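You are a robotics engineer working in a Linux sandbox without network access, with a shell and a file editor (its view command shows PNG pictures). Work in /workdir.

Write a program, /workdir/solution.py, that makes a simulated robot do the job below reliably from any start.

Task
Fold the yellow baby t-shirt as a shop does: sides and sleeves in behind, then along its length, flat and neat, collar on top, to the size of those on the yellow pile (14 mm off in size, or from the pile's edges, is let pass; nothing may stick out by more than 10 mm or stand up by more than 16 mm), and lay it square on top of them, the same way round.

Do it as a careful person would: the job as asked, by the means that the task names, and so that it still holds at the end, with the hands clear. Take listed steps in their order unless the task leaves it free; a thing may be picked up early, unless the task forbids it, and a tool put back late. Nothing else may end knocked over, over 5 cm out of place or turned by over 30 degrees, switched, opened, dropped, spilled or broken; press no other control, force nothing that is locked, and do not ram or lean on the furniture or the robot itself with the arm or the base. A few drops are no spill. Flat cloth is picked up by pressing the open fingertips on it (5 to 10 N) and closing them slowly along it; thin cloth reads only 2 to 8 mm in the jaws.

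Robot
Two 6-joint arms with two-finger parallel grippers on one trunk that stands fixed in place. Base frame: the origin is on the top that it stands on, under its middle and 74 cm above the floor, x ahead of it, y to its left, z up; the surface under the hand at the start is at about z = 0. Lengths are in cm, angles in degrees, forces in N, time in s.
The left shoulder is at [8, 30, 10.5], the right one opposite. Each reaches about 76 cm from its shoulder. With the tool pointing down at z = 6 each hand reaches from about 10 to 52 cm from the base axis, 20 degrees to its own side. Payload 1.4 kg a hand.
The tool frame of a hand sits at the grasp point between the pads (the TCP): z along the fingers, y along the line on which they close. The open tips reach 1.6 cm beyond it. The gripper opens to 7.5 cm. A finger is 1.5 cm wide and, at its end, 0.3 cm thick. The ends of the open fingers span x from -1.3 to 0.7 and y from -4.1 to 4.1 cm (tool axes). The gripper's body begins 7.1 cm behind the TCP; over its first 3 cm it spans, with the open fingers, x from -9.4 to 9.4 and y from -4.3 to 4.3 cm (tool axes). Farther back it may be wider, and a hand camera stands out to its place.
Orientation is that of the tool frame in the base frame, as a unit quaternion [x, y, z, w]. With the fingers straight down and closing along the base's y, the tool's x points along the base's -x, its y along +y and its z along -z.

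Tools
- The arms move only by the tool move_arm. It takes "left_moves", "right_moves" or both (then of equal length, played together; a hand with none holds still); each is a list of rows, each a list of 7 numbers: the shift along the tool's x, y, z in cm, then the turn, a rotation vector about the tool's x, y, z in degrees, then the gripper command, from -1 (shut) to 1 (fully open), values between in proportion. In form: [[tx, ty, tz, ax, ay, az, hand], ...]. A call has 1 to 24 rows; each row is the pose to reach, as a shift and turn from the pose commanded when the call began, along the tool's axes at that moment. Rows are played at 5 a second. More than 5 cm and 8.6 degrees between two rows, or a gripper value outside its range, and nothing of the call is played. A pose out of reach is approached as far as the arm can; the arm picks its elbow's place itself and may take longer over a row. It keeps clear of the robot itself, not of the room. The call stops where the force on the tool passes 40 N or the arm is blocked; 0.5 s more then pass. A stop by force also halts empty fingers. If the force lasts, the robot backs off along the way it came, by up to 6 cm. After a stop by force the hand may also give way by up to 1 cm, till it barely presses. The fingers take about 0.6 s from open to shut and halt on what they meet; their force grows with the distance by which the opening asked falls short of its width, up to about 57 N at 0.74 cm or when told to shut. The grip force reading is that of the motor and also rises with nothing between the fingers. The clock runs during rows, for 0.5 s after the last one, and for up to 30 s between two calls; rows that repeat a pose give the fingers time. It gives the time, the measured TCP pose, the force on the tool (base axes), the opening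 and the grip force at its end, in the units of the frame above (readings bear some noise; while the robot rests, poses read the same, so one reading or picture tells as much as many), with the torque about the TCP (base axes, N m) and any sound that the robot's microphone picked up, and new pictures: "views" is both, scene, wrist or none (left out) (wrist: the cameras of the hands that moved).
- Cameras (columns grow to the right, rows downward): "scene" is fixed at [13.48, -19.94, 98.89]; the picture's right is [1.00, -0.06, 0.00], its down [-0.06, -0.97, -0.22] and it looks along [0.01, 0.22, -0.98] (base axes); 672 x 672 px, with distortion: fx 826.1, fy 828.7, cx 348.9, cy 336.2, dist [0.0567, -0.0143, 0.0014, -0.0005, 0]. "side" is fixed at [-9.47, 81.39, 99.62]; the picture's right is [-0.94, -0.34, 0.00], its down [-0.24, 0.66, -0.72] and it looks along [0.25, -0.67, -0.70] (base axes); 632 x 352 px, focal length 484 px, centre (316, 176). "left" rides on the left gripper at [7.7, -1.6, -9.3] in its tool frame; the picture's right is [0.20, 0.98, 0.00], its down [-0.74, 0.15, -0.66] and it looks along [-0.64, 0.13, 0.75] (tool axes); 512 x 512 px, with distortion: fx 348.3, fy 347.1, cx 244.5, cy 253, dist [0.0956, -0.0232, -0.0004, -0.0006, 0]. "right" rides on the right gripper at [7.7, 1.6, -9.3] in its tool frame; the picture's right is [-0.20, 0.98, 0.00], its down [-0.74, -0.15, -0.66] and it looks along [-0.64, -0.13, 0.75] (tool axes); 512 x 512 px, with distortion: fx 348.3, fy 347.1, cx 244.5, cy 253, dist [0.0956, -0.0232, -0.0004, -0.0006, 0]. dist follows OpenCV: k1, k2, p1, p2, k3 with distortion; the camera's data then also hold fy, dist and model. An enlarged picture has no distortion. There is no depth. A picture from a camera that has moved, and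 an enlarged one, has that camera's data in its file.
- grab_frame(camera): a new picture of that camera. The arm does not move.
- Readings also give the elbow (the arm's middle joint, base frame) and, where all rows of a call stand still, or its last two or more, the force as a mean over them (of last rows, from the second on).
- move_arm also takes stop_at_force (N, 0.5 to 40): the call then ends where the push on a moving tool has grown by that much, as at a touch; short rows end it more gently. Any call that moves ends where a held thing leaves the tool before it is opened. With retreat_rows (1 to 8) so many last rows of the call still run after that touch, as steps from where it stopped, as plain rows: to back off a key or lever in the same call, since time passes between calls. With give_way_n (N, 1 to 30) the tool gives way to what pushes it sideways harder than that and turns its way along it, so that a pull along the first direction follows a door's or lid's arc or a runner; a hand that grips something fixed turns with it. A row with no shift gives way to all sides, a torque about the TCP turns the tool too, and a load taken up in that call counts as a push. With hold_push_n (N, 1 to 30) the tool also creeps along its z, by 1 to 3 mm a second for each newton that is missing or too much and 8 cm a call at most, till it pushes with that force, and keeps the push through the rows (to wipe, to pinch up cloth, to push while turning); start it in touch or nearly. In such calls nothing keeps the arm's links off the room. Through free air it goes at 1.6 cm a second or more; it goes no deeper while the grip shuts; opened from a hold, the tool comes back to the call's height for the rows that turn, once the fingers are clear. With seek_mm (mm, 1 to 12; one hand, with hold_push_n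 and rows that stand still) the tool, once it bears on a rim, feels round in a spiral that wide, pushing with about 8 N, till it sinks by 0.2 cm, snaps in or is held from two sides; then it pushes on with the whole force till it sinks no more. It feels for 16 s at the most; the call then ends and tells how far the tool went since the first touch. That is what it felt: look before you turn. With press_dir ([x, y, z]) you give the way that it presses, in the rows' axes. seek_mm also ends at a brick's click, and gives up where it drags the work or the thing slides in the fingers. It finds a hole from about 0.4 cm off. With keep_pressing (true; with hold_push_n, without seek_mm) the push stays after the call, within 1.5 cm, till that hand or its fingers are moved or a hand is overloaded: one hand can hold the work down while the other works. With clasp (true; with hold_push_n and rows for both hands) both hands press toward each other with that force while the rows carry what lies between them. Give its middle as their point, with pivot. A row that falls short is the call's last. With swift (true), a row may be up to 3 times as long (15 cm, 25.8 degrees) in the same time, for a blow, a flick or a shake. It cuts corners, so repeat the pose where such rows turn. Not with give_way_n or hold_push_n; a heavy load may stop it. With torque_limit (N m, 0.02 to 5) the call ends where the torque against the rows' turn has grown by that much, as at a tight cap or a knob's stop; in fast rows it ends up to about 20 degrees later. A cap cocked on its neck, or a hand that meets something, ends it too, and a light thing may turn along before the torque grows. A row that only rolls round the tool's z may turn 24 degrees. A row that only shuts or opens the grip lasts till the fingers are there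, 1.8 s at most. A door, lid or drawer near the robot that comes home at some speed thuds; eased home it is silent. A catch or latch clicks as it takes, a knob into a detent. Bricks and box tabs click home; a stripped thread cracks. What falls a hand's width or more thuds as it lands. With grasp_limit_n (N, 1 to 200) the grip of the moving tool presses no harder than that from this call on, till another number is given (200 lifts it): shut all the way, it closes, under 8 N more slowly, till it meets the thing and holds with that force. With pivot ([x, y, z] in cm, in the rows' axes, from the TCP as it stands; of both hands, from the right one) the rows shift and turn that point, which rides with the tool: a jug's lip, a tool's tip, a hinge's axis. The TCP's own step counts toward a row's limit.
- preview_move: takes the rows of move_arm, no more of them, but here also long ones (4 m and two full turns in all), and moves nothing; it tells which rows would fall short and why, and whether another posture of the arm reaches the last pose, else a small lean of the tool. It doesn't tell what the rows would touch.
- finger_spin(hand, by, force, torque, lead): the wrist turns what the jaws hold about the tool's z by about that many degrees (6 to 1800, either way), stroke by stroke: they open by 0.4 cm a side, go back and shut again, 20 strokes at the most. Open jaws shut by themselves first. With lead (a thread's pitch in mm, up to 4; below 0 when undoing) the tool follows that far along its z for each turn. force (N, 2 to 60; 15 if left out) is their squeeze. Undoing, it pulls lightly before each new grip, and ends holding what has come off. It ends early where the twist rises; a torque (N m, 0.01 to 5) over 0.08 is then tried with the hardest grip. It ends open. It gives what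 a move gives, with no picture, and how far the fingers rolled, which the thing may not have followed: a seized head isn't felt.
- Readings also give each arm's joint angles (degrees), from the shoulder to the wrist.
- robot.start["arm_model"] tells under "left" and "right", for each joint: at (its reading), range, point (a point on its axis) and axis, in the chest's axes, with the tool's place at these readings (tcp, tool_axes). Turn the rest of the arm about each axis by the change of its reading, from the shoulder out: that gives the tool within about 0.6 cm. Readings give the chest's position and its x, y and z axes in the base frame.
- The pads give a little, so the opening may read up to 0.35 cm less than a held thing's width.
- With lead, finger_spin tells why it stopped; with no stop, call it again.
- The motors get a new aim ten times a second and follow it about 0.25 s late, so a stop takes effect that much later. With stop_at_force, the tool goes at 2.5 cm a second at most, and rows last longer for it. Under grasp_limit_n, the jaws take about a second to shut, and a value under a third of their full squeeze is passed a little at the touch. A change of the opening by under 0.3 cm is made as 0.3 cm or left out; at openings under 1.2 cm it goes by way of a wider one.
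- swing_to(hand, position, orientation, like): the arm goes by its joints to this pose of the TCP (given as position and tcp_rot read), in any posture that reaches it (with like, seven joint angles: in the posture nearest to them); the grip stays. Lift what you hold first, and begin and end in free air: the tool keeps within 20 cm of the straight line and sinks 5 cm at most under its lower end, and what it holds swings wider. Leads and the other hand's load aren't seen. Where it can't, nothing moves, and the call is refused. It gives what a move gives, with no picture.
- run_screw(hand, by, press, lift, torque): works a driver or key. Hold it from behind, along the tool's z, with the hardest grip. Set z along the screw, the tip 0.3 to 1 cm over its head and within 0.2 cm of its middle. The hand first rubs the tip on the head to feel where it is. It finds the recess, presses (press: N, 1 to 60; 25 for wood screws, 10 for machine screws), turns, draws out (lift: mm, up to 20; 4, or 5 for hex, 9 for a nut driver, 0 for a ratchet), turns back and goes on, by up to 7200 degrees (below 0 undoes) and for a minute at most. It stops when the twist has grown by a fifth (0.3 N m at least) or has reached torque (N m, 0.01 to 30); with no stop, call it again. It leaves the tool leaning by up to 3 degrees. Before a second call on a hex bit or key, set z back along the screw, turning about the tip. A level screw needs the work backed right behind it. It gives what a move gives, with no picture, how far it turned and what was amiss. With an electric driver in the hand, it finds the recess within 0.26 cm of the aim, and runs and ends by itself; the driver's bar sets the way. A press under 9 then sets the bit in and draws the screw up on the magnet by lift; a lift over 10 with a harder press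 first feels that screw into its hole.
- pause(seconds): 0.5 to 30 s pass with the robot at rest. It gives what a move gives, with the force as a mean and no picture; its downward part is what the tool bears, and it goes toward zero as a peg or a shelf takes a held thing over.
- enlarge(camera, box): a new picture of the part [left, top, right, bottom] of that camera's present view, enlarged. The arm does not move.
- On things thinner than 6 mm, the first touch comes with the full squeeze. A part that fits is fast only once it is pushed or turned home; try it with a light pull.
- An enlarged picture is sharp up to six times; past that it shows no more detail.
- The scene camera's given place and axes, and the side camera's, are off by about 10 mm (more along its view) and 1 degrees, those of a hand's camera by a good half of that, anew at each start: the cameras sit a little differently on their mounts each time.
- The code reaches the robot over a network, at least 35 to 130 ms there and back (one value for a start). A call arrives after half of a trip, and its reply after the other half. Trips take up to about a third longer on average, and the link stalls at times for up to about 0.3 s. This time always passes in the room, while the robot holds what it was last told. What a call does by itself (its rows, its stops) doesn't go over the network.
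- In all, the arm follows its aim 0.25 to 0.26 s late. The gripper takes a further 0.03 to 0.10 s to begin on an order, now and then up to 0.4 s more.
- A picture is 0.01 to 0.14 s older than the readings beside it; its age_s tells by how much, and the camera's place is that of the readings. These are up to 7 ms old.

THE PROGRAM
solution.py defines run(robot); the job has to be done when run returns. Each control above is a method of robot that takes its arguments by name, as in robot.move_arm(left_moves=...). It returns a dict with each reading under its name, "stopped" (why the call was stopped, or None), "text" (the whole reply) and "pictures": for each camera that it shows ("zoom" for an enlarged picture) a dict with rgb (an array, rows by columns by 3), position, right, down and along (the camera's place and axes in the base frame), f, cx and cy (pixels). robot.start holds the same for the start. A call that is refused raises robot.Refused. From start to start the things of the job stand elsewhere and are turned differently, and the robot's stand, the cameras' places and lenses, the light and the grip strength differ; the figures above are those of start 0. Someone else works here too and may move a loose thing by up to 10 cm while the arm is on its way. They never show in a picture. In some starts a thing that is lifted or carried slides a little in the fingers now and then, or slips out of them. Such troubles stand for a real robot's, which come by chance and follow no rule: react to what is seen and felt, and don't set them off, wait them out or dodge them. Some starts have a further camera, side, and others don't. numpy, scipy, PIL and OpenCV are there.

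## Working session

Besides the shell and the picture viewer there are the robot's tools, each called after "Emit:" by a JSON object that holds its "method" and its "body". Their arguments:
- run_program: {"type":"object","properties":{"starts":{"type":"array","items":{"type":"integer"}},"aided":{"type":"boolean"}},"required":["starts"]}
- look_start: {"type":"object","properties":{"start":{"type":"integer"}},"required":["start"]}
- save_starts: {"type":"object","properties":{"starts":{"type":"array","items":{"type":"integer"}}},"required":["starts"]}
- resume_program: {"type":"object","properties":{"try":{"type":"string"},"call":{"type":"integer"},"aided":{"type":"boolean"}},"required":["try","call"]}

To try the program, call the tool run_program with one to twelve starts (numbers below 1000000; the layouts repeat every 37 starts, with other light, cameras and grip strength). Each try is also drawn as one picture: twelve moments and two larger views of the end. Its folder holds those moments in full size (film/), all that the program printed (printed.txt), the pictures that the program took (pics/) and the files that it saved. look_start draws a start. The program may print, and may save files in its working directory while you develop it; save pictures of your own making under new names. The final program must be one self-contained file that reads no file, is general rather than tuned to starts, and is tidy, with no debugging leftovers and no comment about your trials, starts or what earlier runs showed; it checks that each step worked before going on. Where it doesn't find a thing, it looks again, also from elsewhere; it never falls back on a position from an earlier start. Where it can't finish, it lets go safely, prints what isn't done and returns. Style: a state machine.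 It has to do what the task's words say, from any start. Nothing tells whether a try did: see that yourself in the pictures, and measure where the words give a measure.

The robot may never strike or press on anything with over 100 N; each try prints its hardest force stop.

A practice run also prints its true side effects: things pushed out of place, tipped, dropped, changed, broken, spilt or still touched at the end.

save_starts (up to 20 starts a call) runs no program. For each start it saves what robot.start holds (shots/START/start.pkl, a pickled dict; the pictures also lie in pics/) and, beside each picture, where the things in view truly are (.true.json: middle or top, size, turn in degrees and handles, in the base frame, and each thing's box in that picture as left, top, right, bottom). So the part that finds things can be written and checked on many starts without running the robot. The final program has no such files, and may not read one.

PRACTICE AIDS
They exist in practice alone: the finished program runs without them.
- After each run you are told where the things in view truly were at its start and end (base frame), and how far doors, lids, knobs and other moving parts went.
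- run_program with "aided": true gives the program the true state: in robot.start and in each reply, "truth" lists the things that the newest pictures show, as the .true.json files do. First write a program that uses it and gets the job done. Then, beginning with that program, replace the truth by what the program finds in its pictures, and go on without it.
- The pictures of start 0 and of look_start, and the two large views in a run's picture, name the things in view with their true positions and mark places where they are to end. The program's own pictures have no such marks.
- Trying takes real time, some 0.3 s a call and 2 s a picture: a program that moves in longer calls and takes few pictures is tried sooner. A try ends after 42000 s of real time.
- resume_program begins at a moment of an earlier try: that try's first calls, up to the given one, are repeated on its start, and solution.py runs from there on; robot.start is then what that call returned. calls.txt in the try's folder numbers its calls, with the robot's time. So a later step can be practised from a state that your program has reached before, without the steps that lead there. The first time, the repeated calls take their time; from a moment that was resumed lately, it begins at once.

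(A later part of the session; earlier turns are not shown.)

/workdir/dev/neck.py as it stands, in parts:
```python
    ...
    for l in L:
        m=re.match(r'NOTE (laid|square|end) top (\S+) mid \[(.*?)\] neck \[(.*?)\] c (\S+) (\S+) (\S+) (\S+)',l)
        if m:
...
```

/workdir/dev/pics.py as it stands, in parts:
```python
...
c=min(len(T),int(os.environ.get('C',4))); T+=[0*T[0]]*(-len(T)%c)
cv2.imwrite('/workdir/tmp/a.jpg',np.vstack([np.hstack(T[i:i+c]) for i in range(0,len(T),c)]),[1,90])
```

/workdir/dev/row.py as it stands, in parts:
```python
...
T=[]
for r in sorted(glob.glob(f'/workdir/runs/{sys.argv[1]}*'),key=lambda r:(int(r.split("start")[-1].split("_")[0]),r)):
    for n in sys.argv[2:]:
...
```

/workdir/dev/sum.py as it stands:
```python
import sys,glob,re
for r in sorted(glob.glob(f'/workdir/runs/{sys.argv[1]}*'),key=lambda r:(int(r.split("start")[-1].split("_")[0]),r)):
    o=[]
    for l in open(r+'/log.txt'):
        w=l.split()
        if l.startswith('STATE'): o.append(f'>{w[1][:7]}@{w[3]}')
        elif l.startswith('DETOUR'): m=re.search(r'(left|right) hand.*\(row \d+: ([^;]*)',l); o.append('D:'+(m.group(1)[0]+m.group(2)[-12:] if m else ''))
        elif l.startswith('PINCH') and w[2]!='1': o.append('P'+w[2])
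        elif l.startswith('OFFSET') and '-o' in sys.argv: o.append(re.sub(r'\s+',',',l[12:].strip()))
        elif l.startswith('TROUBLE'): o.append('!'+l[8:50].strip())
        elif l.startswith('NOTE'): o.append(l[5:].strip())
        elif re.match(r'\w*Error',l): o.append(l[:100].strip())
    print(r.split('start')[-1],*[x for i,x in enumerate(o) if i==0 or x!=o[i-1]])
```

Emit:
{"method": "run_program", "body": {"starts": [11,13,27,30,34,14], "aided": true}}

```text
start 11: the program ran to its end; ended at 1480 s after 485 calls; force stops 0; side effects: none; picture: runs/130_start11/film.png
truly, at the start (base frame, cm): yellow baby t-shirt middle [24.3, 9.9, 1.7], its own corners (two of the hem, then the upper outer ends) [[22.5, 6.0, 0.2], [26.0, 8.3, 0.2], [18.0, 17.9, 0.2], [31.8, 10.2, 1.2]], the middle of its top edge [25.5, 1.3, 0.3], 35% lying open; folded baby t-shirt middle [31.4, 39.5, 5.0], turned 87.0 degrees; aloe sample pack middle [39.5, -39.5, 1.2], turned 94.0 degrees; folded baby t-shirt middle [31.3, 40.5, 3.0], turned 88.0 degrees; folded baby t-shirt middle [30.7, 40.1, 1.0], turned 85.0 degrees; rose sample pack middle [30.0, -39.5, 1.2], turned 85.0 degrees; camomile sample pack middle [20.5, -39.5, 1.2], turned 92.0 degrees
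truly, at the end (base frame, cm): yellow baby t-shirt middle [32.3, 3.7, 0.7], its own corners (two of the hem, then the upper outer ends) [[16.9, -4.2, 0.4], [16.1, 1.3, 1.4], [38.5, 2.9, 1.3], [43.9, 4.6, 1.4]], the middle of its top edge [47.0, 7.3, 0.2], 55% lying open; folded baby t-shirt middle [30.0, 35.2, 5.0], turned 84.0 degrees; aloe sample pack middle [39.5, -39.5, 1.2], turned 94.0 degrees; folded baby t-shirt middle [32.9, 41.8, 3.0], turned 85.0 degrees; folded baby t-shirt middle [32.4, 41.4, 1.0], turned 82.0 degrees; rose sample pack middle [30.0, -39.5, 1.2], turned 85.0 degrees; camomile sample pack middle [20.5, -39.5, 1.2], turned 92.0 degrees
truly, parts that move: teal sample box inner wall turns from 90 (shut) to 0 (open) degrees: -0 at the start, -0 to -0 on the way, -0 at the end; teal sample box wall top turns from 90 (shut) to 0 (open) degrees: -0 at the start, -0 to -0 on the way, -0 at the end; teal sample box right front ear turns from 90 (shut) to 0 (open) degrees: -0 at the start, -0 to -0 on the way, -0 at the end; teal sample box front wall turns from 90 (shut) to 0 (open) degrees: -0 at the start, -0 to -0 on the way, -0 at the end; teal sample box right side turns from 90 (shut) to 0 (open) degrees: 0 at the start, 0 to 0 on the way, 0 at the end; teal sample box back wall turns from 90 (shut) to 0 (open) degrees: -0 at the start, -0 to -0 on the way, -0 at the end
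square_up: the shirt does not lie square on the pile

start 13: the program ran to its end; ended at 906 s after 338 calls; force stops 0; side effects: none; picture: runs/130_start13/film.png
truly, at the start (base frame, cm): yellow baby t-shirt middle [27.5, 9.8, 1.7], its own corners (two of the hem, then the upper outer ends) [[25.1, 6.2, 0.2], [28.9, 7.9, 0.2], [22.5, 18.7, 0.2], [35.0, 8.9, 1.2]], the middle of its top edge [27.3, 1.1, 0.3], 35% lying open; aloe sample pack middle [34.5, -39.5, 1.2], turned 94.0 degrees; rose sample pack middle [25.0, -39.5, 1.2], turned 85.0 degrees; folded baby t-shirt middle [28.4, 50.5, 5.0], turned 76.0 degrees; folded baby t-shirt middle [28.4, 52.1, 3.0], turned 77.0 degrees; folded baby t-shirt middle [27.8, 51.7, 1.0], turned 74.0 degrees; camomile sample pack middle [15.5, -39.5, 1.2], turned 92.0 degrees; teal sample box inner wall middle [25.0, -53.2, 0.2], turned to -0.0 degrees (shut 90.0, open 0.0); teal sample box wall top middle [25.0, -55.9, 0.2], turned to -0.0 degrees (shut 90.0, open 0.0); teal sample box front wall middle [25.0, -58.7, 0.2], turned to -0.0 degrees (shut 90.0, open 0.0); teal sample box right front ear middle [12.4, -58.6, 0.2], turned to -0.0 degrees (shut 90.0, open 0.0); teal sample box middle [25.0, -69.8, 0.2], turned -180.0 degrees
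truly, at the end (base frame, cm): yellow baby t-shirt middle [28.4, 49.6, 7.0], its own corners (two of the hem, then the upper outer ends) [[20.5, 47.0, 6.7], [23.9, 54.9, 7.0], [25.5, 48.0, 7.2], [26.3, 53.5, 6.6]], the middle of its top edge [20.2, 51.9, 6.3], 29% lying open; aloe sample pack middle [34.5, -39.5, 1.2], turned 94.0 degrees; rose sample pack middle [25.0, -39.5, 1.2], turned 85.0 degrees; folded baby t-shirt middle [27.6, 50.2, 5.0], turned 78.0 degrees; folded baby t-shirt middle [27.7, 51.9, 3.0], turned 79.0 degrees; folded baby t-shirt middle [27.1, 51.4, 1.0], turned 76.0 degrees; camomile sample pack middle [15.5, -39.5, 1.2], turned 92.0 degrees; teal sample box inner wall middle [25.0, -53.2, 0.2], turned to -0.0 degrees (shut 90.0, open 0.0); teal sample box wall top middle [25.0, -55.9, 0.2], turned to -0.0 degrees (shut 90.0, open 0.0); teal sample box front wall middle [25.0, -58.7, 0.2], turned to -0.0 degrees (shut 90.0, open 0.0); teal sample box right front ear middle [12.4, -58.6, 0.2], turned to -0.0 degrees (shut 90.0, open 0.0)
truly, parts that move: teal sample box inner wall turns from 90 (shut) to 0 (open) degrees: -0 at the start, -0 to -0 on the way, -0 at the end; teal sample box wall top turns from 90 (shut) to 0 (open) degrees: -0 at the start, -0 to -0 on the way, -0 at the end; teal sample box front wall turns from 90 (shut) to 0 (open) degrees: -0 at the start, -0 to -0 on the way, -0 at the end; teal sample box right front ear turns from 90 (shut) to 0 (open) degrees: -0 at the start, -0 to -0 on the way, -0 at the end; teal sample box back wall turns from 90 (shut) to 0 (open) degrees: -0 at the start, -0 to -0 on the way, -0 at the end; teal sample box left front ear turns from 90 (shut) to 0 (open) degrees: -0 at the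 start, -0 to -0 on the way, -0 at the end; teal sample box left side turns from 90 (shut) to 0 (open) degrees: 0 at the start, 0 to 0 on the way, 0 at the end

start 27: the program ran to its end; ended at 1497 s after 513 calls; force stops 0; side effects: none; picture: runs/130_start27/film.png
truly, at the start (base frame, cm): yellow baby t-shirt middle [17.8, 2.9, 1.7], its own corners (two of the hem, then the upper outer ends) [[21.2, 5.6, 0.2], [17.1, 5.1, 0.2], [19.8, -7.1, 0.2], [11.0, 6.1, 1.2]], the middle of its top edge [20.7, 11.2, 0.3], 35% lying open; folded baby t-shirt middle [31.0, -23.9, 5.0], turned -124.0 degrees; folded baby t-shirt middle [30.6, -24.7, 3.0], turned -123.0 degrees; folded baby t-shirt middle [31.4, -24.3, 1.0], turned -125.0 degrees
truly, at the end (base frame, cm): yellow baby t-shirt middle [30.8, -22.6, 7.1], its own corners (two of the hem, then the upper outer ends) [[40.5, -22.3, 7.1], [33.5, -27.7, 6.5], [32.5, -26.7, 7.8], [32.5, -23.2, 6.5]], the middle of its top edge [37.3, -27.7, 7.1], 28% lying open; folded baby t-shirt middle [31.2, -23.0, 5.0], turned -116.0 degrees; folded baby t-shirt middle [30.9, -24.3, 3.0], turned -115.0 degrees; folded baby t-shirt middle [31.6, -23.7, 1.0], turned -118.0 degrees; camomile sample pack middle [24.5, 54.5, 1.2], turned -88.0 degrees
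truly, parts that move: teal sample box inner wall turns from 90 (shut) to 0 (open) degrees: -0 at the start, -0 to -0 on the way, -0 at the end; teal sample box front wall turns from 90 (shut) to 0 (open) degrees: -0 at the start, -0 to -0 on the way, -0 at the end; teal sample box left front ear turns from 90 (shut) to 0 (open) degrees: -0 at the start, -0 to -0 on the way, -0 at the end; teal sample box left side turns from 90 (shut) to 0 (open) degrees: 0 at the start, 0 to 0 on the way, 0 at the end; teal sample box right side turns from 90 (shut) to 0 (open) degrees: 0 at the start, 0 to 0 on the way, 0 at the end; teal sample box right front ear turns from 90 (shut) to 0 (open) degrees: -0 at the start, -0 to -0 on the way, -0 at the end
square_up: the shirt does not lie square on the pile

start 30: the program ran to its end; ended at 594 s after 227 calls; force stops 0; side effects: none; picture: runs/130_start30/film.png
truly, at the start (base frame, cm): yellow baby t-shirt middle [25.5, 9.6, 1.7], its own corners (two of the hem, then the upper outer ends) [[23.7, 5.7, 0.2], [27.2, 8.0, 0.2], [19.1, 17.5, 0.2], [33.0, 10.0, 1.2]], the middle of its top edge [26.8, 1.0, 0.3], 35% lying open; folded baby t-shirt middle [27.3, 31.6, 5.0], turned 107.0 degrees; folded baby t-shirt middle [26.9, 31.8, 3.0], turned 109.0 degrees; folded baby t-shirt middle [26.5, 31.0, 1.0], turned 106.0 degrees; aloe sample pack middle [39.5, -49.5, 1.2], turned 94.0 degrees
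truly, at the end (base frame, cm): yellow baby t-shirt middle [27.5, 30.6, 7.2], its own corners (two of the hem, then the upper outer ends) [[22.3, 24.4, 6.4], [19.8, 33.2, 6.7], [25.4, 26.2, 6.9], [23.0, 31.6, 7.3]], the middle of its top edge [18.9, 29.7, 6.2], 28% lying open; folded baby t-shirt middle [26.5, 31.1, 5.0], turned 105.0 degrees; folded baby t-shirt middle [26.1, 31.2, 3.0], turned 105.0 degrees; folded baby t-shirt middle [25.7, 30.5, 1.0], turned 103.0 degrees; aloe sample pack middle [39.5, -49.5, 1.2], turned 94.0 degrees
truly, parts that move: teal sample box left front ear turns from 90 (shut) to 0 (open) degrees: -0 at the start, -0 to -0 on the way, -0 at the end; teal sample box left side turns from 90 (shut) to 0 (open) degrees: 0 at the start, 0 to 0 on the way, 0 at the end

start 34: the program ran to its end; ended at 1487 s after 536 calls; force stops 1, the hardest at 40 N; side effects: tee pile was pushed out of place; picture: runs/130_start34/film.png
truly, at the start (base frame, cm): yellow baby t-shirt middle [20.5, -4.1, 1.7], its own corners (two of the hem, then the upper outer ends) [[22.9, -0.5, 0.2], [19.1, -2.2, 0.2], [25.4, -13.0, 0.2], [13.0, -3.1, 1.2]], the middle of its top edge [20.7, 4.6, 0.3], 35% lying open; folded baby t-shirt middle [25.3, -27.9, 5.0], turned -69.0 degrees; folded baby t-shirt middle [25.8, -28.1, 3.0], turned -68.0 degrees; folded baby t-shirt middle [26.1, -27.3, 1.0], turned -70.0 degrees; rose sample pack middle [15.0, 54.5, 1.2], turned -95.0 degrees; aloe sample pack middle [5.5, 54.5, 1.2], turned -86.0 degrees
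truly, at the end (base frame, cm): yellow baby t-shirt middle [32.4, 3.6, 0.4], its own corners (two of the hem, then the upper outer ends) [[17.2, -11.5, 0.9], [13.6, 12.9, 1.4], [40.7, 19.6, 1.4], [39.5, -7.6, 0.1]], the middle of its top edge [47.6, 5.7, 0.2], 89% lying open; folded baby t-shirt middle [25.2, -33.7, 5.0], turned -67.0 degrees; folded baby t-shirt middle [25.2, -33.9, 3.0], turned -65.0 degrees; folded baby t-shirt middle [25.4, -32.6, 1.0], turned -68.0 degrees; rose sample pack middle [15.0, 54.5, 1.2], turned -95.0 degrees
truly, parts that move: teal sample box inner wall turns from 90 (shut) to 0 (open) degrees: -0 at the start, -0 to -0 on the way, -0 at the end; teal sample box front wall turns from 90 (shut) to 0 (open) degrees: -0 at the start, -0 to -0 on the way, -0 at the end; teal sample box right front ear turns from 90 (shut) to 0 (open) degrees: -0 at the start, -0 to -0 on the way, -0 at the end; teal sample box right side turns from 90 (shut) to 0 (open) degrees: 0 at the start, 0 to 0 on the way, 0 at the end; teal sample box left front ear turns from 90 (shut) to 0 (open) degrees: -0 at the start, -0 to -0 on the way, -0 at the end; teal sample box left side turns from 90 (shut) to 0 (open) degrees: 0 at the start, 0 to 0 on the way, 0 at the end
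turn_packet: the folded shirt is rumpled
fetch_pile: a pose is out of reach
letting go: a pose is out of reach
fetch_pile: a pose is out of reach
letting go: a pose is out of reach
stack: stopped in row 4 (right hand): the force on the tool passed its limit at 40 N (the readings are from after the stop); the commanded pose is now the measured one
square_up: the shirt does not lie square on the pile

start 14: the program ran to its end; ended at 640 s after 244 calls; force stops 0; side effects: none; picture: runs/130_start14/film.png
truly, at the start (base frame, cm): yellow baby t-shirt middle [29.6, 6.1, 1.7], its own corners (two of the hem, then the upper outer ends) [[26.2, 3.5, 0.2], [30.3, 3.8, 0.2], [27.9, 16.1, 0.2], [36.4, 2.7, 1.2]], the middle of its top edge [26.5, -2.1, 0.3], 35% lying open; folded baby t-shirt middle [34.0, 40.0, 5.0], turned 84.0 degrees; folded baby t-shirt middle [33.9, 41.1, 3.0], turned 85.0 degrees; folded baby t-shirt middle [33.4, 40.8, 1.0], turned 82.0 degrees; aloe sample pack middle [39.5, -44.5, 1.2], turned 94.0 degrees; rose sample pack middle [30.0, -44.5, 1.2], turned 85.0 degrees; camomile sample pack middle [20.5, -44.5, 1.2], turned 92.0 degrees; teal sample box inner wall middle [30.0, -58.2, 0.2], turned to -0.0 degrees (shut 90.0, open 0.0); teal sample box wall top middle [30.0, -60.9, 0.2], turned to -0.0 degrees (shut 90.0, open 0.0); teal sample box left front ear middle [42.6, -63.6, 0.2], turned to -0.0 degrees (shut 90.0, open 0.0); teal sample box front wall middle [30.0, -63.7, 0.2], turned to -0.0 degrees (shut 90.0, open 0.0)
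truly, at the end (base frame, cm): yellow baby t-shirt middle [34.6, 40.4, 7.2], its own corners (two of the hem, then the upper outer ends) [[26.5, 35.9, 6.6], [30.2, 45.6, 6.5], [31.6, 41.2, 7.3], [32.4, 40.7, 6.7]], the middle of its top edge [26.6, 39.9, 6.2], 29% lying open; folded baby t-shirt middle [33.5, 39.4, 5.0], turned 91.0 degrees; folded baby t-shirt middle [33.1, 40.1, 3.0], turned 92.0 degrees; folded baby t-shirt middle [32.8, 39.6, 1.0], turned 89.0 degrees; aloe sample pack middle [39.5, -44.5, 1.2], turned 94.0 degrees; rose sample pack middle [30.0, -44.5, 1.2], turned 85.0 degrees; camomile sample pack middle [20.5, -44.5, 1.2], turned 92.0 degrees; teal sample box inner wall middle [30.0, -58.2, 0.2], turned to -0.0 degrees (shut 90.0, open 0.0); teal sample box wall top middle [30.0, -60.9, 0.2], turned to -0.0 degrees (shut 90.0, open 0.0); teal sample box left front ear middle [42.6, -63.6, 0.2], turned to -0.0 degrees (shut 90.0, open 0.0); teal sample box front wall middle [30.0, -63.7, 0.2], turned to -0.0 degrees (shut 90.0, open 0.0)
truly, parts that move: teal sample box inner wall turns from 90 (shut) to 0 (open) degrees: -0 at the start, -0 to -0 on the way, -0 at the end; teal sample box wall top turns from 90 (shut) to 0 (open) degrees: -0 at the start, -0 to -0 on the way, -0 at the end; teal sample box left front ear turns from 90 (shut) to 0 (open) degrees: -0 at the start, -0 to -0 on the way, -0 at the end; teal sample box front wall turns from 90 (shut) to 0 (open) degrees: -0 at the start, -0 to -0 on the way, -0 at the end; teal sample box right side turns from 90 (shut) to 0 (open) degrees: 0 at the start, 0 to 0 on the way, 0 at the end; teal sample box right back ear turns from 90 (shut) to 0 (open) degrees: 0 at the start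, 0 to 0 on the way, 0 at the end; teal sample box left side turns from 90 (shut) to 0 (open) degrees: 0 at the start, 0 to 0 on the way, 0 at the end; teal sample box back wall turns from 90 (shut) to 0 (open) degrees: -0 at the start, -0 to -0 on the way, -0 at the end
turn_over: stopped in row 3 (right hand): the arm was blocked (forearm on the other arm); the commanded pose is now the measured one
```

```bash
cd /workdir; cat > dev/s.sh <<'E'
python3 /workdir/dev/sum.py $1 | sed -E 's/>look_ov@[0-9]+//g; s/>check_[sl]@[0-9]+//g; s/ +/ /g; s/\[ /[/g; s/ \]/]/g; s/laid top[^>]*//g; s/>learn_a@0 //; s/>(pat_dow|press_s|press|smooth|square_|finish|inspect)@[0-9]+//g; s/ [pP] \[0\. 0\.\] 0//g'
E
bash dev/s.sh 130
```

```text
11 >survey@53 >spread@57 >spread@63 rect 0.79 [1.5 1.3] >spread@74 rect 1.0 [0.7 0.4] >turn_ov@85 flat [1. 1. 1. 1.] [19.5 15.9] 873 cr 5 >draw_sl@96 flat [1. 1. 1. 1.] [20.5 15.8] 871 cr 2 >draw_sl@101 flat [1. 1. 1. 1.] [20.5 15.2] 871 cr 1 >draw_ou@106 >turn_ov@110 flat [1. 1. 1. 1.] [16.2 16.3] 858 cr 0 >draw_sl@121 flat [1. 1. 1. 1.] [16.1 15.6] 837 cr 0 >draw_sl@126 flat [1. 1. 1. 1.] [16.4 16.9] 844 cr 0 >draw_ou@131 >turn_ov@135 flat [1. 1. 1. 1.] [16.6 16.7] 862 cr 0 >draw_sl@146 flat [1. 1. 1. 1.] [17.7 17.4] 850 cr 2 >draw_sl@151 flat [1. 1. 1. 1.] [18.7 21.] 882 cr 0 >fold_si@156 l [5.2 6.1 7.2 8.1 8.3] >fold_si@165 l [5.9 6.5 7.4 8.1 8.3] r [5.8 6.8 7.2 8. 8.2]  >fold_le@178 P3  K [16.7 17.8] 9 >turn_pa@196 K [16.7 17.9] 7 cr 5 >turn_pa@201 K [16.7 17.9] 3 cr 5 >fetch_p@203 >fetch_p@209 >stack@213 K [16.7 17.9] 2 V [0.6 0.3] 1.7 P3    square top 8.9 mid [-0.8 -0.] neck [-0.6 8.5] c [-6.3,-8.4] [-9.7,6.8] [6.2,8.1] [7.6,-6.5] Q [-5.3 -0.7] [-1.1 0.8] [-0.6 -3.9] !the shirt does not lie square on the pile >start_o@252 >take_of@252 >put_bac@261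 >put_bac@269 >put_bac@278 >put_bac@285 >survey@289 >spread@294 P9 rect 0.63 [0. 0.] >spread@313 rect 0.75 [0.2 3.8] >spread@324 rect 0.99 [1.3 0.3] >turn_ov@335 flat [1. 0.8 0. 0.4] [18.6 16.3] 803 cr 19 >draw_ou@346 >turn_ov@350 flat [1. 1. 1. 1.] [18.8 15.8] 860 cr 1 >draw_sl@361 flat [1. 1. 1. 1.] [19.7 16.6] 868 cr 3 >draw_sl@366 flat [1. 1. 1. 1.] [20.1 17.1] 854 cr 5 >fold_si@371 r [7.2 7.6 8. 8.6 8.7] >fold_si@380 r [6.6 7.3 7.9 8.7 8.6] l [11.8 11.1 7.7 8.6 8.6] >tuck_he@389 r [6.7 7.3 7.9 8.6 8.6] l [6.8 7.2 7.6 8.6 8.6]  >fold_le@402 r [7.6 7.5 8. 9.1 9.2] l [6.7 7.5 8.2 8.4 8.3]  >fold_le@413 r [7.6 7.5 7.9 9.2 9.3] l [6.8 7.7 8.3 8.5 8.2]  >fold_le@424 r [7.5 7.4 7.9 9.3 9.3] l [6.8 7.6 8.3 8.5 8.3]  >fold_le@434 r [7.5 7.5 8. 9.3 9.4] l [6.9 7.7 8.4 8.5 8.3]  >fold_le@444 r [7.5 7.5 8. 9.3 9.4] l [6.9 7.7 8.5 8.6 8.4]  >fold_le@454 r [7.4 7.5 8. 9.3 9.3] l [7. 7.8 8.5 8.6 8.4]  >fold_le@464 r [7.4 7.5 8. 9.3 9.3] l [7. 7.7 8.5 8.6 8.5]  >fold_le@474 r [7.4 7.5 8. 9.3 9.4] l [7. 7.8 8.6 8.7 8.4] 
13 >survey@53 >spread@57 >spread@63 rect 0.84 [2.3 0.7] >spread@74 rect 0.97 [1.6 0.6] >turn_ov@85 flat [1. 0.8 0.7 1.] [15.2 17.5] 810 cr 21 >draw_ou@96 >turn_ov@100 flat [1. 0.9 0.2 0.8] [15.1 17.1] 807 cr 12 >draw_sl@111 flat [1. 1. 0.2 0.] [18.4 19.8] 820 cr 0 >draw_ou@116 >turn_ov@120 flat [1. 1. 1. 1.] [20.3 15.4] 884 cr 0 >draw_sl@131 flat [1. 1. 1. 1.] [21.1 16.] 868 cr 0 >draw_sl@136 flat [1. 1. 0.8 1.] [21.2 15.8] 857 cr 0 rect 0.69 [1.3 2.1] >spread@141 rect 0.97 [0.3 0.6] >turn_ov@152 flat [1. 1. 0.6 1.] [16.3 16.] 829 cr 9 >draw_sl@164 flat [1. 1. 0.1 0.3] [20.5 18.2] 833 cr 0 >draw_ou@169 >turn_ov@173 flat [1. 1. 1. 1.] [16.1 20.1] 901 cr 0 >draw_sl@184 flat [1. 1. 1. 1.] [16.4 20.4] 892 cr 0 >draw_sl@189 flat [1. 1. 1. 1.] [17.1 20.6] 897 cr 0 >fold_si@194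 l [9.8 10.1 7.1 7.7 7.9] >tuck_he@203 l [7.5 7.7 7.8 8.1 8.1] >fold_si@212 l [6.6 7. 7.3 7.8 7.8] r [6.8 7. 7.2 7.5 7.7]  >fold_le@225 P2  K [15.8 18.4] -8 >turn_pa@247 K [16. 18.6] -9 cr 2 >turn_pa@253 K [16. 18.5] 1 cr 0 >fetch_p@255 >fetch_p@261 >stack@263 K [15.9 18.5] 0 V [-0.2 0.7] -0.2 P2    square top 8.9 mid [0.6 -0.8] neck [-0.1 7.7] c [8.3,-8.3] [-6.8,-8.2] [-6.7,6.6] [8.3,6.5] Q [-0.2 -0.4] [-0.1 -0.5] [0.4 -5.2] cr 1.8    square top 8.7 mid [0.7 -0.8] neck [0.3 7.8] c [8.4,-8.4] [-6.7,-8.3] [-7.3,6.6] [8.4,6.6] Q [-0.2 -0.4] [-0.1 -0.4] [0.4 -5.] cr 0.0 >put_bac@321 >put_bac@327   I [16.4 17.4] cr 0.7  end top 8.7 mid [0.4 -0.9] neck [-0.1 7.6] c [-6.9,-8.4] [-7.8,6.4] [8.4,6.5] [8.2,-8.5] P [0.4 -0.3] 0 [-1.7,0.3] [-1.1,0.7]
14 cal r 7 11 >survey@53 >spread@60 >spread@66 rect 0.99 [0.2 0.3] >turn_ov@77 flat [1. 1. 0.7 1.] [16.2 17.6] 834 cr 22 >draw_ou@88 >turn_ov@92 !stopped in row 3 (right hand): the arm was flat [1. 1. 0.7 1.] [16.4 18.] 825 cr 19 >draw_sl@104 flat [1. 1. 0.2 0.4] [20. 19.3] 824 cr 14 >draw_ou@109 >turn_ov@113 flat [1. 1. 1. 1.] [15.7 16.] 871 cr 6 >draw_sl@124 flat [1. 1. 1. 1.] [17.9 19.5] 865 cr 6 >fold_si@129 l [5.6 6.6 7.5 8.1 8.1] >fold_si@138 l [6.2 7. 7.8 8.1 8.] r [6.3 6.9 7.1 8.9 9.]  >fold_le@151 P3  K [17.3 17.6] -6 >turn_pa@169 K [17.3 18.1] -2 cr 5 >turn_pa@175 K [17.2 18.2] 0 cr 2 >fetch_p@177 >fetch_p@185 >stack@187 K [17.3 18.] 0 V [-0.2 0.8] 2.6 P3    square top 9.1 mid [0.3 -0.9] neck [1.7 7.2] c [-6.2,-9.0] [-8.3,5.2] [7.5,6.8] [8.0,-7.5] Q [-0.8 -0.2] [0.4 -0.7] [0. -5.1] cr 0.6 >put_bac@225 >put_bac@231   I [18.5 17.5] cr 0.6  end top 9.4 mid [-1. -1.1] neck [-0.6 6.9] c [6.9,-7.3] [-6.9,-9.2] [-9.5,4.7] [6.9,6.6] P [0. -0.9] -1 [-0.7,0.4] [-0.2,0.7]
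27 >survey@53 >survey@57 >spread@61 >spread@66 rect 1.0 [0.5 0.6] >turn_ov@77 P9 flat [1. 1. 1. 1.] [19.6 16.2] 874 cr 29 >draw_ou@96 >turn_ov@100 flat [1. 1. 1. 1.] [17. 16.4] 845 cr 34 >draw_ou@111 >turn_ov@115 flat [1. 1. 1. 1.] [16.7 16.5] 865 cr 23 >draw_sl@126 flat [1. 1. 1. 1.] [17.7 18.5] 857 cr 23 >fold_si@131 l [10.9 10.8 7.4 8.5 9.3] >tuck_he@140 l [6.6 7.4 7.9 8.3 8.5] >fold_si@149 l [6. 7.1 7.7 7.9 8.] r [11.4 11.6 7.1 8.1 8.6] >tuck_he@158 l [6.1 7.1 7.6 7.9 7.8] r [6.9 6.7 7.2 8.1 8.6]  >fold_le@171 P2  K [17.1 17.7] 3 >turn_pa@188 K [17.1 18.2] 2 cr 2 >turn_pa@193 K [16.8 18.3] 94 cr 1 >turn_pa@198 K [16.9 18.4] 180 cr 0 >fetch_p@200 >fetch_p@205 >stack@208 K [16.9 18.5] 180 V [0.3 -0.3] 2.7 P2    square top 8.8 mid [0.5 -0.2] neck [0.4 8.8] c [-6.1,-8.1] [-8.2,5.9] [8.0,8.2] [8.1,-7.5] Q [-1.2 0.5] [-0.3 0.3] [0.7 -4.] !the shirt does not lie square on the pile >start_o@245 >take_of@245 >put_bac@254 >put_bac@259 >survey@261 >survey@264 >spread@268 taut 9.0 >spread@284 >spread@295 rect 0.75 [2. 0.2] >spread@306 rect 0.79 [-3.6 1.6] >spread@317 rect 0.63 [3.4 0.1] >spread@328 rect 1.0 [0.3 0.1] >turn_ov@339 flat [1. 1. 1. 1.] [19.4 18.4] 881 rect 0.69 [2.3 0.7] >spread@350 flat [0.6 0. 0.2 0.4] [13.3 22.3] 897 rect 0.65 [0.2 -3.2] >spread@354 flat [0.9 0.5 0.4 0.8] [18.1 16.1] 882 rect 1.0 [0.6 0.3] >turn_ov@358 flat [1. 1. 0.8 1.] [19.7 18.2] 896 cr 5 >draw_sl@370 flat [1. 1. 0.6 1.] [20.8 20.9] 906 cr 2 >draw_sl@375 flat [1. 1. 0.6 1.] [21. 20.8] 903 cr 1 >draw_ou@380 >turn_ov@384 flat [1. 1. 1. 1.] [17.1 17.7] 906 cr 0 >draw_sl@395 flat [1. 1. 1. 1.] [18.1 20.1] 898 cr 0 >fold_si@400 l [4.5 5.2 5.8 6.7 6.8] >fold_si@409 l [6.1 6.8 7.2 7.9 7.9] r [6.3 6.6 7. 8. 8.1]  >fold_le@422 P2  K [16.5 17.4] 2 >turn_pa@439 K [16.5 18.] 2 cr 3 >turn_pa@445 K [16.4 18.2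] 92 cr 3 >turn_pa@451 K [16.5 18.3] 178 cr 1 >fetch_p@453 >fetch_p@458 >stack@461 K [16.5 18.3] 178 V [0.1 -0.4] 0.2 P2    square top 9.1 mid [0.6 -0.6] neck [-0.2 7.7] c [7.5,-8.2] [-6.4,-7.8] [-6.9,7.5] [8.1,7.3] Q [0.3 0.2] [0.4 -0.7] [-1.5 -4.5] cr 1.0 >put_bac@497 >put_bac@502   I [16.6 16.8] cr 0.0  end top 9.0 mid [0.2 -0.5] neck [-1.6 7.5] c [-6.3,-8.3] [-8.2,6.8] [7.1,8.0] [7.5,-7.8] P [-0.4 -0.] 0 [-1.3,0.3] [-0.5,0.7]
30 cal r 8 12 >survey@53 >survey@57 >spread@61 >spread@67 rect 0.97 [1.3 1.2] >turn_ov@78 cr 17 >draw_ou@89 >turn_ov@93 flat [1. 1. 1. 1.] [18.7 18.3] 852 cr 11 >draw_sl@104 flat [1. 1. 1. 1.] [20.7 20.3] 871 cr 9 >fold_si@109 r [7.5 7.6 7.7 8.4 8.6] >fold_si@118 r [6.2 6.8 7.4 7.8 8.2] l [11.1 11.6 7.2 7.8 7.8] >tuck_he@127 r [6.8 7. 7.3 7.8 8.2] l [6.5 7. 7.3 7.7 7.7]  >fold_le@140 P2  K [16. 17.6] 0 >turn_pa@157 K [16.2 17.9] -1 cr 3 >turn_pa@163 K [16. 17.8] 0 cr 1 >fetch_p@165 >fetch_p@169 >stack@173 K [16. 17.7] 0 V [-0.1 -0.] 0.8 P3    square top 9.1 mid [1.4 -1.] neck [0. 7.8] c [9.0,-8.2] [-5.3,-8.4] [-6.5,6.5] [8.7,6.6] Q [0.4 0.2] [0.4 -0.8] [-1. -5.] cr 0.0 >put_bac@211 >put_bac@216   I [16.8 16.5] cr 0.3  end top 9.0 mid [0.7 -0.8] neck [-0.6 7.7] c [8.4,-7.8] [-5.9,-8.2] [-6.8,7.1] [8.1,6.8] P [0.7 1.] -1 [-0.2,0.4] [0.4,0.9]
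34 >survey@53 >survey@57 >spread@61 >spread@66 rect 0.94 [0.6 2.] >turn_ov@79 flat [0.9 0.7 0.8 1.] [19. 17.8] 852 cr 25 >draw_ou@91 >turn_ov@95 flat [1. 1. 1. 1.] [20.4 19.] 905 cr 19 >draw_sl@106 flat [0.9 1. 1. 1.] [21.1 20.5] 911 cr 27 >fold_si@111 r [11. 7.6 7.1 8.1 8.7] >tuck_he@120 r [6.9 6.9 7.4 8.2 8.6] >fold_si@129 r [6.5 6.5 7. 7.7 8.1] l [6. 6.7 7.2 7.5 7.5]  >fold_le@142 P2  K [15.9 18.3] 3 >turn_pa@159 K [16. 18.5] 2 cr 21 !the folded shirt is rumpled >start_o@162 >survey@162 >spread@165 >spread@177 >spread@189 >spread@200 rect 0.66 [2.6 0.2] >spread@211 rect 1.0 [0.5 0.2] >turn_ov@222 flat [1. 1. 0.7 1.] [16.5 17.3] 834 cr 9 >draw_sl@234 flat [1. 1. 1. 1.] [18.9 20.6] 883 cr 7 >fold_si@239 l [10.9 10.6 7.2 8.1 8.2] >tuck_he@248 l [6.4 6.9 7.4 8.1 8.1] >fold_si@257 l [6.1 6.6 7.5 8.3 8.3] r [6.1 6.8 7.4 7.9 8.5]  >fold_le@270 P2  K [16.8 18.4] 0 >turn_pa@287 K [16.9 18.4] 2 cr 0 >turn_pa@292 K [16.8 18.6] 94 cr 0 >turn_pa@297 K [16.5 18.5] 179 cr 6 >fetch_p@299 D:rhe shoulder) !a pose is out of reach D:rhe shoulder) >fetch_p@314 D:rhe shoulder) !a pose is out of reach D:rhe shoulder) >fetch_p@331 >stack@332 K [16.8 18.] 184 V [0.3 0.5] 1.2 !stopped in row 4 (right hand): the force o >turn_pa@347 K [16.4 18.] 184 cr 1 >fetch_p@348 >stack@349 K [16.4 18.] 184 V [0.1 0.6] 1.2 P2    square top 9.1 mid [0.9 -0.] neck [0.9 8.8] c [8.4,-7.0] [-6.4,-7.4] [-6.6,7.0] [9.0,7.0] Q [0.5 -0.] [1.1 0.1] [1.4 -4.3] cr 1.7    square top 8.9 mid [1. -0.] neck [1.3 9.] c [8.5,-7.1] [-6.4,-7.4] [-5.8,7.9] [9.3,6.7] Q [0.5 0.2] [1.3 0.1] [1.5 -4.1] !the shirt does not lie square on the pile >start_o@407 >take_of@407 >put_bac@416 >put_bac@421 >survey@423 >survey@426 >spread@430 >spread@436 P9 rect 0.62 [-3. -0.2] >spread@455 rect 0.65 [-4. -0.1] >spread@466 rect 0.68 [2.1 0.2] >spread@478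 rect 1.0 [1. 0.1] >turn_ov@489 flat [1. 0.8 0.4 1.] [13.4 20.3] 832 cr 2 >draw_sl@501 flat [1. 1. 0.2 0.4] [19.5 20.9] 841 cr 6 >draw_ou@506 >turn_ov@510 flat [1. 1. 1. 1.] [16.4 15.6] 858 cr 0 >draw_sl@521 flat [1. 1. 1. 1.] [16.7 15.4] 844 cr 5 >draw_sl@526 flat [1. 1. 1. 1.] [17.3 15.1] 852 cr 4 >draw_ou@531
```

```bash
cd /workdir; awk '/^STATE fetch_pile/{f=1} /^STATE stack/{f=0} f' runs/130_start11/log.txt | sed -E 's/t=[0-9]+ w=[0-9]+ //' | cut -c1-130; awk '/^STATE put_back/{f=1} /^STATE survey/{f=0} f' runs/130_start11/log.txt | grep -v 'plan cost' | sed -E 's/t=[0-9]+ w=[0-9]+ //' | cut -c1-100
```

```text
STATE fetch_pile call 203
PILE [31.1 39.3] 176 ([31.4, 39.5, 5.0], 177.0)
  plan cost=0 clash=-1.4
  #207 |l [16.8  1.6  5.5] d=[-0.1  1.8  0.8] [-32.   0.   0.] o=7.49 f=3.0
  #208 |l [16.8 -0.2  5.5] d=[-0.2  1.8  0.9] [-31.   0.   0.] o=7.49 f=4.7
  #209 |l [17.  -0.  12.4] d=[ 0.2  0.1 -0.3] [-32.   0.   0.] o=7.49 f=-0.4
STATE fetch_pile call 209
  plan cost=1 clash=-1.3
  #210 |l [15.1 50.2 14. ] d=[0.1 0.2 0. ] [-24.   1.   2.] o=7.49 f=2.6
  plan cost=2 clash=-1.8
  #212 |r [18.5  1.4 21.5] d=[-0.  -0.1 -0.1] [-58. -10.  26.] o=7.49 f=-1.1
OVER [18.  3.] [17.5  3.4 35.1]
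  plan cost=2 clash=-2.1
  #213 |r [ 15.  -50.   14.1] d=[ 0.  -0.   0.1] [-36.  17.  -2.] o=7.49 f=-2.0
PILE [16.8  1.5] 178
STATE put_back call 261
  #263 |r [18.7  2.4 19.8] d=[ 0.  -0.2  0.1] [-48. -14.  24.] o=7.49 f=3.3
OVER [18.  4.] [17.3  4.1 33.4]
  #264 |r [ 14.9 -50.3  14. ] d=[-0.1 -0.3  0. ] [-51.  17.  -2.] o=7.49 f=1.0
PILE [16.3  2.3] 175
  #267 |l [30.6 39.5  5.4] d=[-1.1 -0.8  0.6] [14.  0.  0.] o=7.49 f=3.2
  #268 |l [31.8 40.6  5.4] d=[-1.  -0.5  0.6] [14.  0.  0.] o=7.49 f=3.2
  #269 |l [31.8 40.5 12.5] d=[ 0.  -0.1 -0.4] [14.  0.  0.] o=7.49 f=-2.1
STATE put_back call 269
  #270 |l [15.  50.1 13.9] d=[ 0.   0.1 -0.1] [66.  1.  2.] o=7.49 f=2.2
  #272 |l [29.3 39.7 21.7] d=[-0.   0.2 -0. ] [158.  28.  -5.] o=7.49 f=1.4
OVER [31. 39.] [31.2 39.3 35. ]
  #273 |l [27.8 42.7 19.7] d=[ 0.1 -0.1 -0. ] [158.  28.  -5.] o=7.49 f=1.1
OVER [30. 42.] [29.7 42.1 33. ]
  #274 |l [28.  42.9 19.6] d=[-0.  -0.2 -0.1] [158.  28.  -5.] o=7.49 f=-1.2
OVER [30. 43.] [29.9 42.4 32.8]
  #275 |l [15.2 50.1 14.2] d=[0.2 0.1 0.2] [156.   1.   2.] o=7.49 f=0.8
PILE [27.7 42.6] 107 ([27.4, 41.7, 5.0], 110.0)
  #277 |l [31.  38.8  5.3] d=[-0.1  0.7  0.4] [67.  0.  0.] o=7.49 f=1.9
  #278 |l [30.9 39.  12.6] d=[-0.1  0.1 -0.3] [67.  0.  0.] o=7.49 f=-3.0
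STATE put_back call 278
  #279 |l [15.1 50.2 14. ] d=[ 0.1  0.2 -0. ] [66.  1.  2.] o=7.49 f=2.6
  #281 |l [29.3 39.6 21.7] d=[0.  0.1 0. ] [158.  28.  -5.] o=7.49 f=3.0
OVER [31. 39.] [30.9 39.  34.1]
  #282 |l [15.2 50.2 14.1] d=[0.2 0.2 0.1] [186.   1.  10.] o=7.49 f=0.5
PILE [30.5 37.9] 131 ([29.4, 35.9, 5.0], 147.0)
  #284 |l [31.2 38.9  5.3] d=[0.1 0.8 0.4] [50.  0.  0.] o=7.49 f=2.2
  #285 |l [31.2 39.  12.6] d=[-0.1  0.2 -0.3] [50.  0.  0.] o=7.49 f=-2.7
STATE put_back call 285
  #286 |l [15.  50.3 14. ] d=[0.  0.3 0. ] [66.  1.  2.] o=7.49 f=0.4
  #288 |l [28.9 37.  19.6] d=[ 0.   0.1 -0. ] [148.  26. -10.] o=7.49 f=1.5
OVER [31. 36.] [30.7 36.2 33.1]
  #289 |l [15.1 49.9 14.1] d=[ 0.1 -0.1  0.1] [66.  1.  2.] o=7.49 f=-1.2
PILE [30.1 36.3] 172 ([30.0, 35.2, 5.0], 174.0)
```

```bash
cd /workdir; awk '/^STATE fetch_pile call 299/{f=1} /^STATE turn_packet call 347/{f=0} f' runs/130_start34/log.txt | sed -E 's/t=[0-9]+ w=[0-9]+ //; s/ +/ /g' | cut -c1-200; for s in 11 13 14 27 30 34; do tail -1 runs/130_start$s/log.txt | cut -c1-30; done
```

```text
STATE fetch_pile call 299
PILE [ 25.7 -33.1] 21 ([25.0, -33.7, 5.0], 21.0)
 plan cost=1 clash=-1.3
 #302 |r [38.4 0.9 5.6] d=[ 0.2 -0.3 1.4] [-34. 0. 0.] o=7.46 f=-0.7
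DETOUR ['right hand out of reach, approached as far as the arm can: row 8 (row 8: joint 4 at its end (1 is at the shoulder); short by 0.7 cm and 0.0 degrees)']
DETOUR ['right hand out of reach, approached as far as the arm can: row 1 (row 1: joint 4 at its end (1 is at the shoulder); short by 2.3 cm and 1.0 degrees)']
DETOUR ['right hand out of reach, approached as far as the arm can: row 1 (row 1: joint 4 at its end (1 is at the shoulder); short by 1.5 cm and 0.0 degrees)']
 #306 |r [38.3 0.7 9.1] d=[0. 0. 0.] [-34. 0. 0.] o=7.46 f=-0.5
TROUBLE a pose is out of reach
 #307 |l [15.1 50.1 14. ] d=[ 0.1 0.1 -0. ] [66. 9. 2.] o=2.52 f=0.7 |r [38.2 0.7 9.3] d=[-0.1 -0. 0.1] [-34. 0. 0.] o=2.54 f=0.9
 #308 |r [38.1 0.7 9.6] d=[-0.1 -0. -0.5] [-34. 1. 0.] o=2.54 f=0.1
DETOUR ['right hand out of reach, approached as far as the arm can: row 1 (row 1: joint 4 at its end (1 is at the shoulder); short by 1.8 cm and 0.0 degrees)']
DETOUR ['right hand out of reach, approached as far as the arm can: row 1 (row 1: joint 4 at its end (1 is at the shoulder); short by 2.0 cm and 0.0 degrees)']
DETOUR ['right hand out of reach, approached as far as the arm can: row 1 (row 1: joint 4 at its end (1 is at the shoulder); short by 1.8 cm and 0.0 degrees)']
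 #312 |r [37.9 0.5 10.4] d=[0. 0. 0.] [-35. 1. 1.] o=2.54 f=0.5
 plan cost=1 clash=-2.1
 #313 |r [ 14.6 -50.1 14. ] d=[-0.4 -0.1 -0. ] [-66. 9. -2.] o=2.54 f=1.7
STATE fetch_pile call 314
 plan cost=2 clash=-1.4
 #316 |r [37.6 -3. 20.5] d=[ 0.2 -0.2 -0.1] [-78. -1. 28.] o=7.5 f=-3.9
OVER [37. -1.] [37.5 -0.7 34.3]
 plan cost=1 clash=-1.6
 #317 |r [ 15.3 -49.9 14. ] d=[ 0.3 0.1 -0. ] [-51. 9. -10.] o=7.5 f=3.3
PILE [37.8 -0.5] 11
 plan cost=3 clash=-1.1
 #319 |r [38.2 0.6 5.7] d=[-0.1 -0.6 1.5] [-9. 0. 0.] o=7.49 f=0.8
DETOUR ['right hand out of reach, approached as far as the arm can: row 8 (row 8: joint 4 at its end (1 is at the shoulder); short by 2.4 cm and 0.0 degrees)']
DETOUR ['right hand out of reach, approached as far as the arm can: row 1 (row 1: joint 4 at its end (1 is at the shoulder); short by 2.3 cm and 0.0 degrees)']
DETOUR ['right hand out of reach, approached as far as the arm can: row 1 (row 1: joint 4 at its end (1 is at the shoulder); short by 2.0 cm and 1.0 degrees)']
 #323 |r [38.1 0.4 7.7] d=[0. 0. 0.] [-9. 0. 0.] o=7.5 f=-2.6
TROUBLE a pose is out of reach
 #324 |l [15.1 50.1 14. ] d=[ 0.1 0.1 -0. ] [66. 9. 2.] o=2.52 f=0.0 |r [38.1 0.5 8. ] d=[0. 0.1 0.2] [-9. 0. 0.] o=2.52 f=-0.3
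 #325 |r [38.2 0.5 8.2] d=[ 0.1 0.1 -0.5] [-9. 1. 1.] o=2.52 f=3.3
DETOUR ['right hand out of reach, approached as far as the arm can: row 1 (row 1: joint 4 at its end (1 is at the shoulder); short by 1.7 cm and 0.0 degrees)']
DETOUR ['right hand out of reach, approached as far as the arm can: row 1 (row 1: joint 4 at its end (1 is at the shoulder); short by 1.9 cm and 0.0 degrees)']
DETOUR ['right hand out of reach, approached as far as the arm can: row 1 (row 1: joint 4 at its end (1 is at the shoulder); short by 1.7 cm and 0.0 degrees)']
 #329 |r [37.8 0.2 9.2] d=[0. 0. 0.] [-9. 2. 1.] o=2.52 f=0.9
 plan cost=1 clash=-2.4
 #330 |r [ 14.6 -50.1 14.5] d=[-0.4 -0.1 0.5] [-66. 9. -2.] o=2.52 f=-0.9
STATE fetch_pile call 331
PILE [37.6 0.1] 6
STATE stack call 332
SHIRT 34 264 top=3.4 z=1.1 open=0.3
NOTE K [16.8 18. ] 184
 plan cost=2 clash=-1.4
 #334 |r [37.2 -1.7 21.7] d=[-0.3 0.1 -0. ] [-78. -1. 28.] o=7.5 f=-4.4
OVER [38. 0.] [37.1 0.6 35.4]
 plan cost=1 clash=-1.5
 #335 |r [ 15.2 -50. 14.1] d=[0.2 0. 0.1] [-51. 9. -10.] o=7.5 f=3.4
NOTE V [0.3 0.5] 1.2
 plan cost=48 clash=-1.2
 #337 |l [13.9 7.5 4. ] d=[-0. 0.1 -0. ] [-160. 12. -32.] o=5.42 f=1.7 |r [14.9 -6.7 4.1] d=[0.1 0. 0.1] [166. 8. 33.] o=5.4 f=3.6
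 plan cost=34 clash=-1.2
 #339 |l [14. 7.5 1.8] d=[0. 0.1 0.7] [-160. 12. -32.] o=5.42 f=12.6 |r [14.8 -6.7 1.9] d=[-0. -0. 0.8] [166. 8. 33.] o=5.4 f=13.9
 #340 |l [14.4 6.4 2. ] d=[0. 0. 0.] [-160. 12. -31.] o=5.42 f=-0.2 |r [14.9 -6.3 2. ] d=[0. 0. 0.] [166. 8. 31.] o=5.4 f=2.2
PINCH calls 1 ('l', 5.42) ('r', 5.4)
TROUBLE stopped in row 4 (right hand): the force on the tool passed its limit at 40 N (the readings are from after the stop); the commanded pose is now the measured one
 #341 |l [14.4 6.4 2. ] d=[ 0. -0. 0.] [-160. 12. -31.] o=2.54 f=0.8 |r [14.9 -6.2 1.9] d=[ 0. 0.1 -0.1] [166. 8. 31.] o=2.41 f=0.4
 #342 |l [13.9 7.6 2.9] d=[ 0. -0.1 -0.1] [-160. 12. -31.] o=2.52 f=-0.8 |r [14.7 -7.7 2.7] d=[ 0.1 -0.1 -0.3] [166. 8. 31.] o=2.41 f=-1.5
 #343 |l [13.8 7.8 6.7] d=[-0.1 0.1 -0.3] [-160. 12. -31.] o=2.52 f=-2.1 |r [14.7 -7.6 6.7] d=[ 0.2 -0. -0.3] [166. 8. 31.] o=2.41 f=-2.1
 plan cost=4 clash=-1.6
 #345 |l [15. 49.7 14.3] d=[ 0. -0.3 0.3] [-24. 1. 10.] o=2.52 f=2.6 |r [ 14.7 -50.2 14.1] d=[-0.3 -0.2 0.1] [ 24. 1. -10.] o=2.41 f=2.8
STATE check_stack call 347
  #485 t=1480 w=7642 |l [40.1 
  #338 t=906 w=4752 |l [40.  3
  #244 t=640 w=2924 |l [39.9 3
  #513 t=1497 w=9500 |l [39.9 
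  #227 t=594 w=2914 |l [40.  2
  #536 t=1487 w=9414 |l [39.9 
```

```bash
cd /workdir; awk '/^STATE fold_length call 402/{f=1} /^STATE fold_length call 434/{f=0} f' runs/130_start11/log.txt | grep -v 'plan cost\|NOTE\|SHIRT\| 50\.[0-9]* \| 49\.[0-9]\|-50\.\|-49\.' | sed -E 's/t=[0-9]+ w=[0-9]+ //; s/ +/ /g' | cut -c1-100; echo; awk '/^STATE put_back/{f=1} f' runs/130_start14/log.txt | grep -v 'plan cost' | sed -E 's/t=[0-9]+ w=[0-9]+ //; s/ +/ /g' | cut -c1-100 | head -9; grep -h PILE runs/130_start14/log.txt; for s in 3 9 21; do tail -1 runs/118_start$s/log.txt | cut -c1-24; done
cat > dev/endp.py <<'E'
import sys,glob,os,cv2,numpy as np,re
# endp.py RUN : packet before flip, wrist view at the station, wrist view at home
T=[[],[],[]]; s=int(os.environ.get('S',230))
for r in sorted(glob.glob(f'/workdir/runs/{sys.argv[1]}*'),key=lambda r:int(r.split("start")[-1].split("_")[0])):
    n=0; P={}; st=''
    for l in open(r+'/log.txt'):
        w=l.split()
        if l.startswith('STATE'): st=w[1]
        if l.startswith('SHIRT'):
            n=int(w[1])
            if st=='stack': P={0:n}
        if l.startswith('OVER') or re.match('NOTE (laid|square|end)',l): n+=1
        if l.startswith('OVER') and st in('square_up','inspect'): P[1+(st=='inspect')]=n
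    if 1 in P:
        for i,row in enumerate(T):
            im=np.zeros((s,s,3),np.uint8)
            if i in P:
                im=cv2.imread(f'{r}/p{P[i]:02d}.jpg'); im=im[35:-35,35:-35] if i==0 else im[10:330,85:405]
                im=cv2.resize(im,(s,s),interpolation=cv2.INTER_AREA); cv2.putText(im,f'{r.split("start")[-1]}p{P[i]}',(3,16),0,.5,(0,0,255),2)
            row.append(im)
cv2.imwrite('/workdir/tmp/a.jpg',np.vstack([np.hstack(t) for t in T]),[1,92])
E
python3 dev/endp.py 130
```

```text
STATE fold_length call 402
hem 28 0 1109 99
hem 30 -12 76 0.7
hem 34 -5 1119 99
 #406 |l [34. 2.3 0.5] d=[ 0.1 -0.4 0.3] [-4. 0. 0.] o=7.44 f=3.1
 #407 |l [34.1 2.3 7.8] d=[ 0.1 -0. -0.4] [-4. 0. 0.] o=7.46 f=0.3
STATE check_sides call 407
STATE press_sides call 409
 #413 |l [33. -5.3 4.2] d=[ 0. 0.1 -0.3] [11. 0. 0.] o=2.62 f=-2.0
STATE fold_length call 413
hem 28 0 1146 99
hem 30 -12 1109 99
hem 34 -5 1124 99
 #417 |l [33.7 3.4 0.4] d=[ 0. -0.4 0.2] [-5. 0. 0.] o=7.49 f=2.0
 #418 |l [33.6 3.3 7.7] d=[-0. -0.1 -0.5] [-5. 0. 0.] o=7.49 f=-1.2
STATE check_sides call 418
STATE press_sides call 420
 #424 |l [32.9 -4.1 4. ] d=[ 0.1 0.2 -0.5] [12. 0. 0.] o=2.62 f=-3.2
STATE fold_length call 424
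hem 28 0 1141 99
hem 30 -12 136 1.7
hem 34 -5 1114 99
 #427 |l [33.7 4. 0.5] d=[ 0.2 -0.2 0.3] [-4. 0. 0.] o=7.49 f=1.8
 #428 |l [33.7 3.9 7.7] d=[-0. -0.1 -0.5] [-4. 0. 0.] o=7.49 f=-3.0
STATE check_sides call 428
STATE press_sides call 430
 #434 |l [32.9 -3.7 4. ] d=[-0. 0. -0.5] [12. 0. 0.] o=2.62 f=-1.7

STATE put_back call 225
PILE [16.5 -0.2] 173
 #229 |l [32.4 39.5 6.8] d=[-2.5 -1.4 2.1] [-3. 0. 0.] o=7.45 f=9.1
 #230 |l [34.6 41.1 6.8] d=[-2.8 -1.1 2.1] [-4. 0. 0.] o=7.45 f=9.6
 #231 |l [34.6 41.1 12.8] d=[ 0. -0. 0.1] [-3. 0. 0.] o=7.45 f=-1.8
STATE put_back call 231
 #232 |l [15. 50.5 14. ] d=[ 0. 0.5 -0. ] [66. 9. 2.] o=7.45 f=2.9
 #234 |l [31.2 39.9 20.6] d=[-0.1 0.1 -0.1] [148. 26. -10.] o=7.45 f=-3.6
OVER [33. 39.] [32.7 39.2 33.3]
PILE [34.2 39.9] 177 ([34.0, 40.0, 5.0], 174.0)
PILE [34.2 39.8] 176 ([34.0, 40.0, 5.0], 174.0)
PILE [16.5  0.6] 178
PILE [16.5 -0.2] 173
PILE [34.4 39.4] 180 ([33.5, 39.4, 5.0], 181.0)
  #232 t=628 w=2849 |l [
  #206 t=544 w=2701 |l [
  #246 t=626 w=3343 |l [
```

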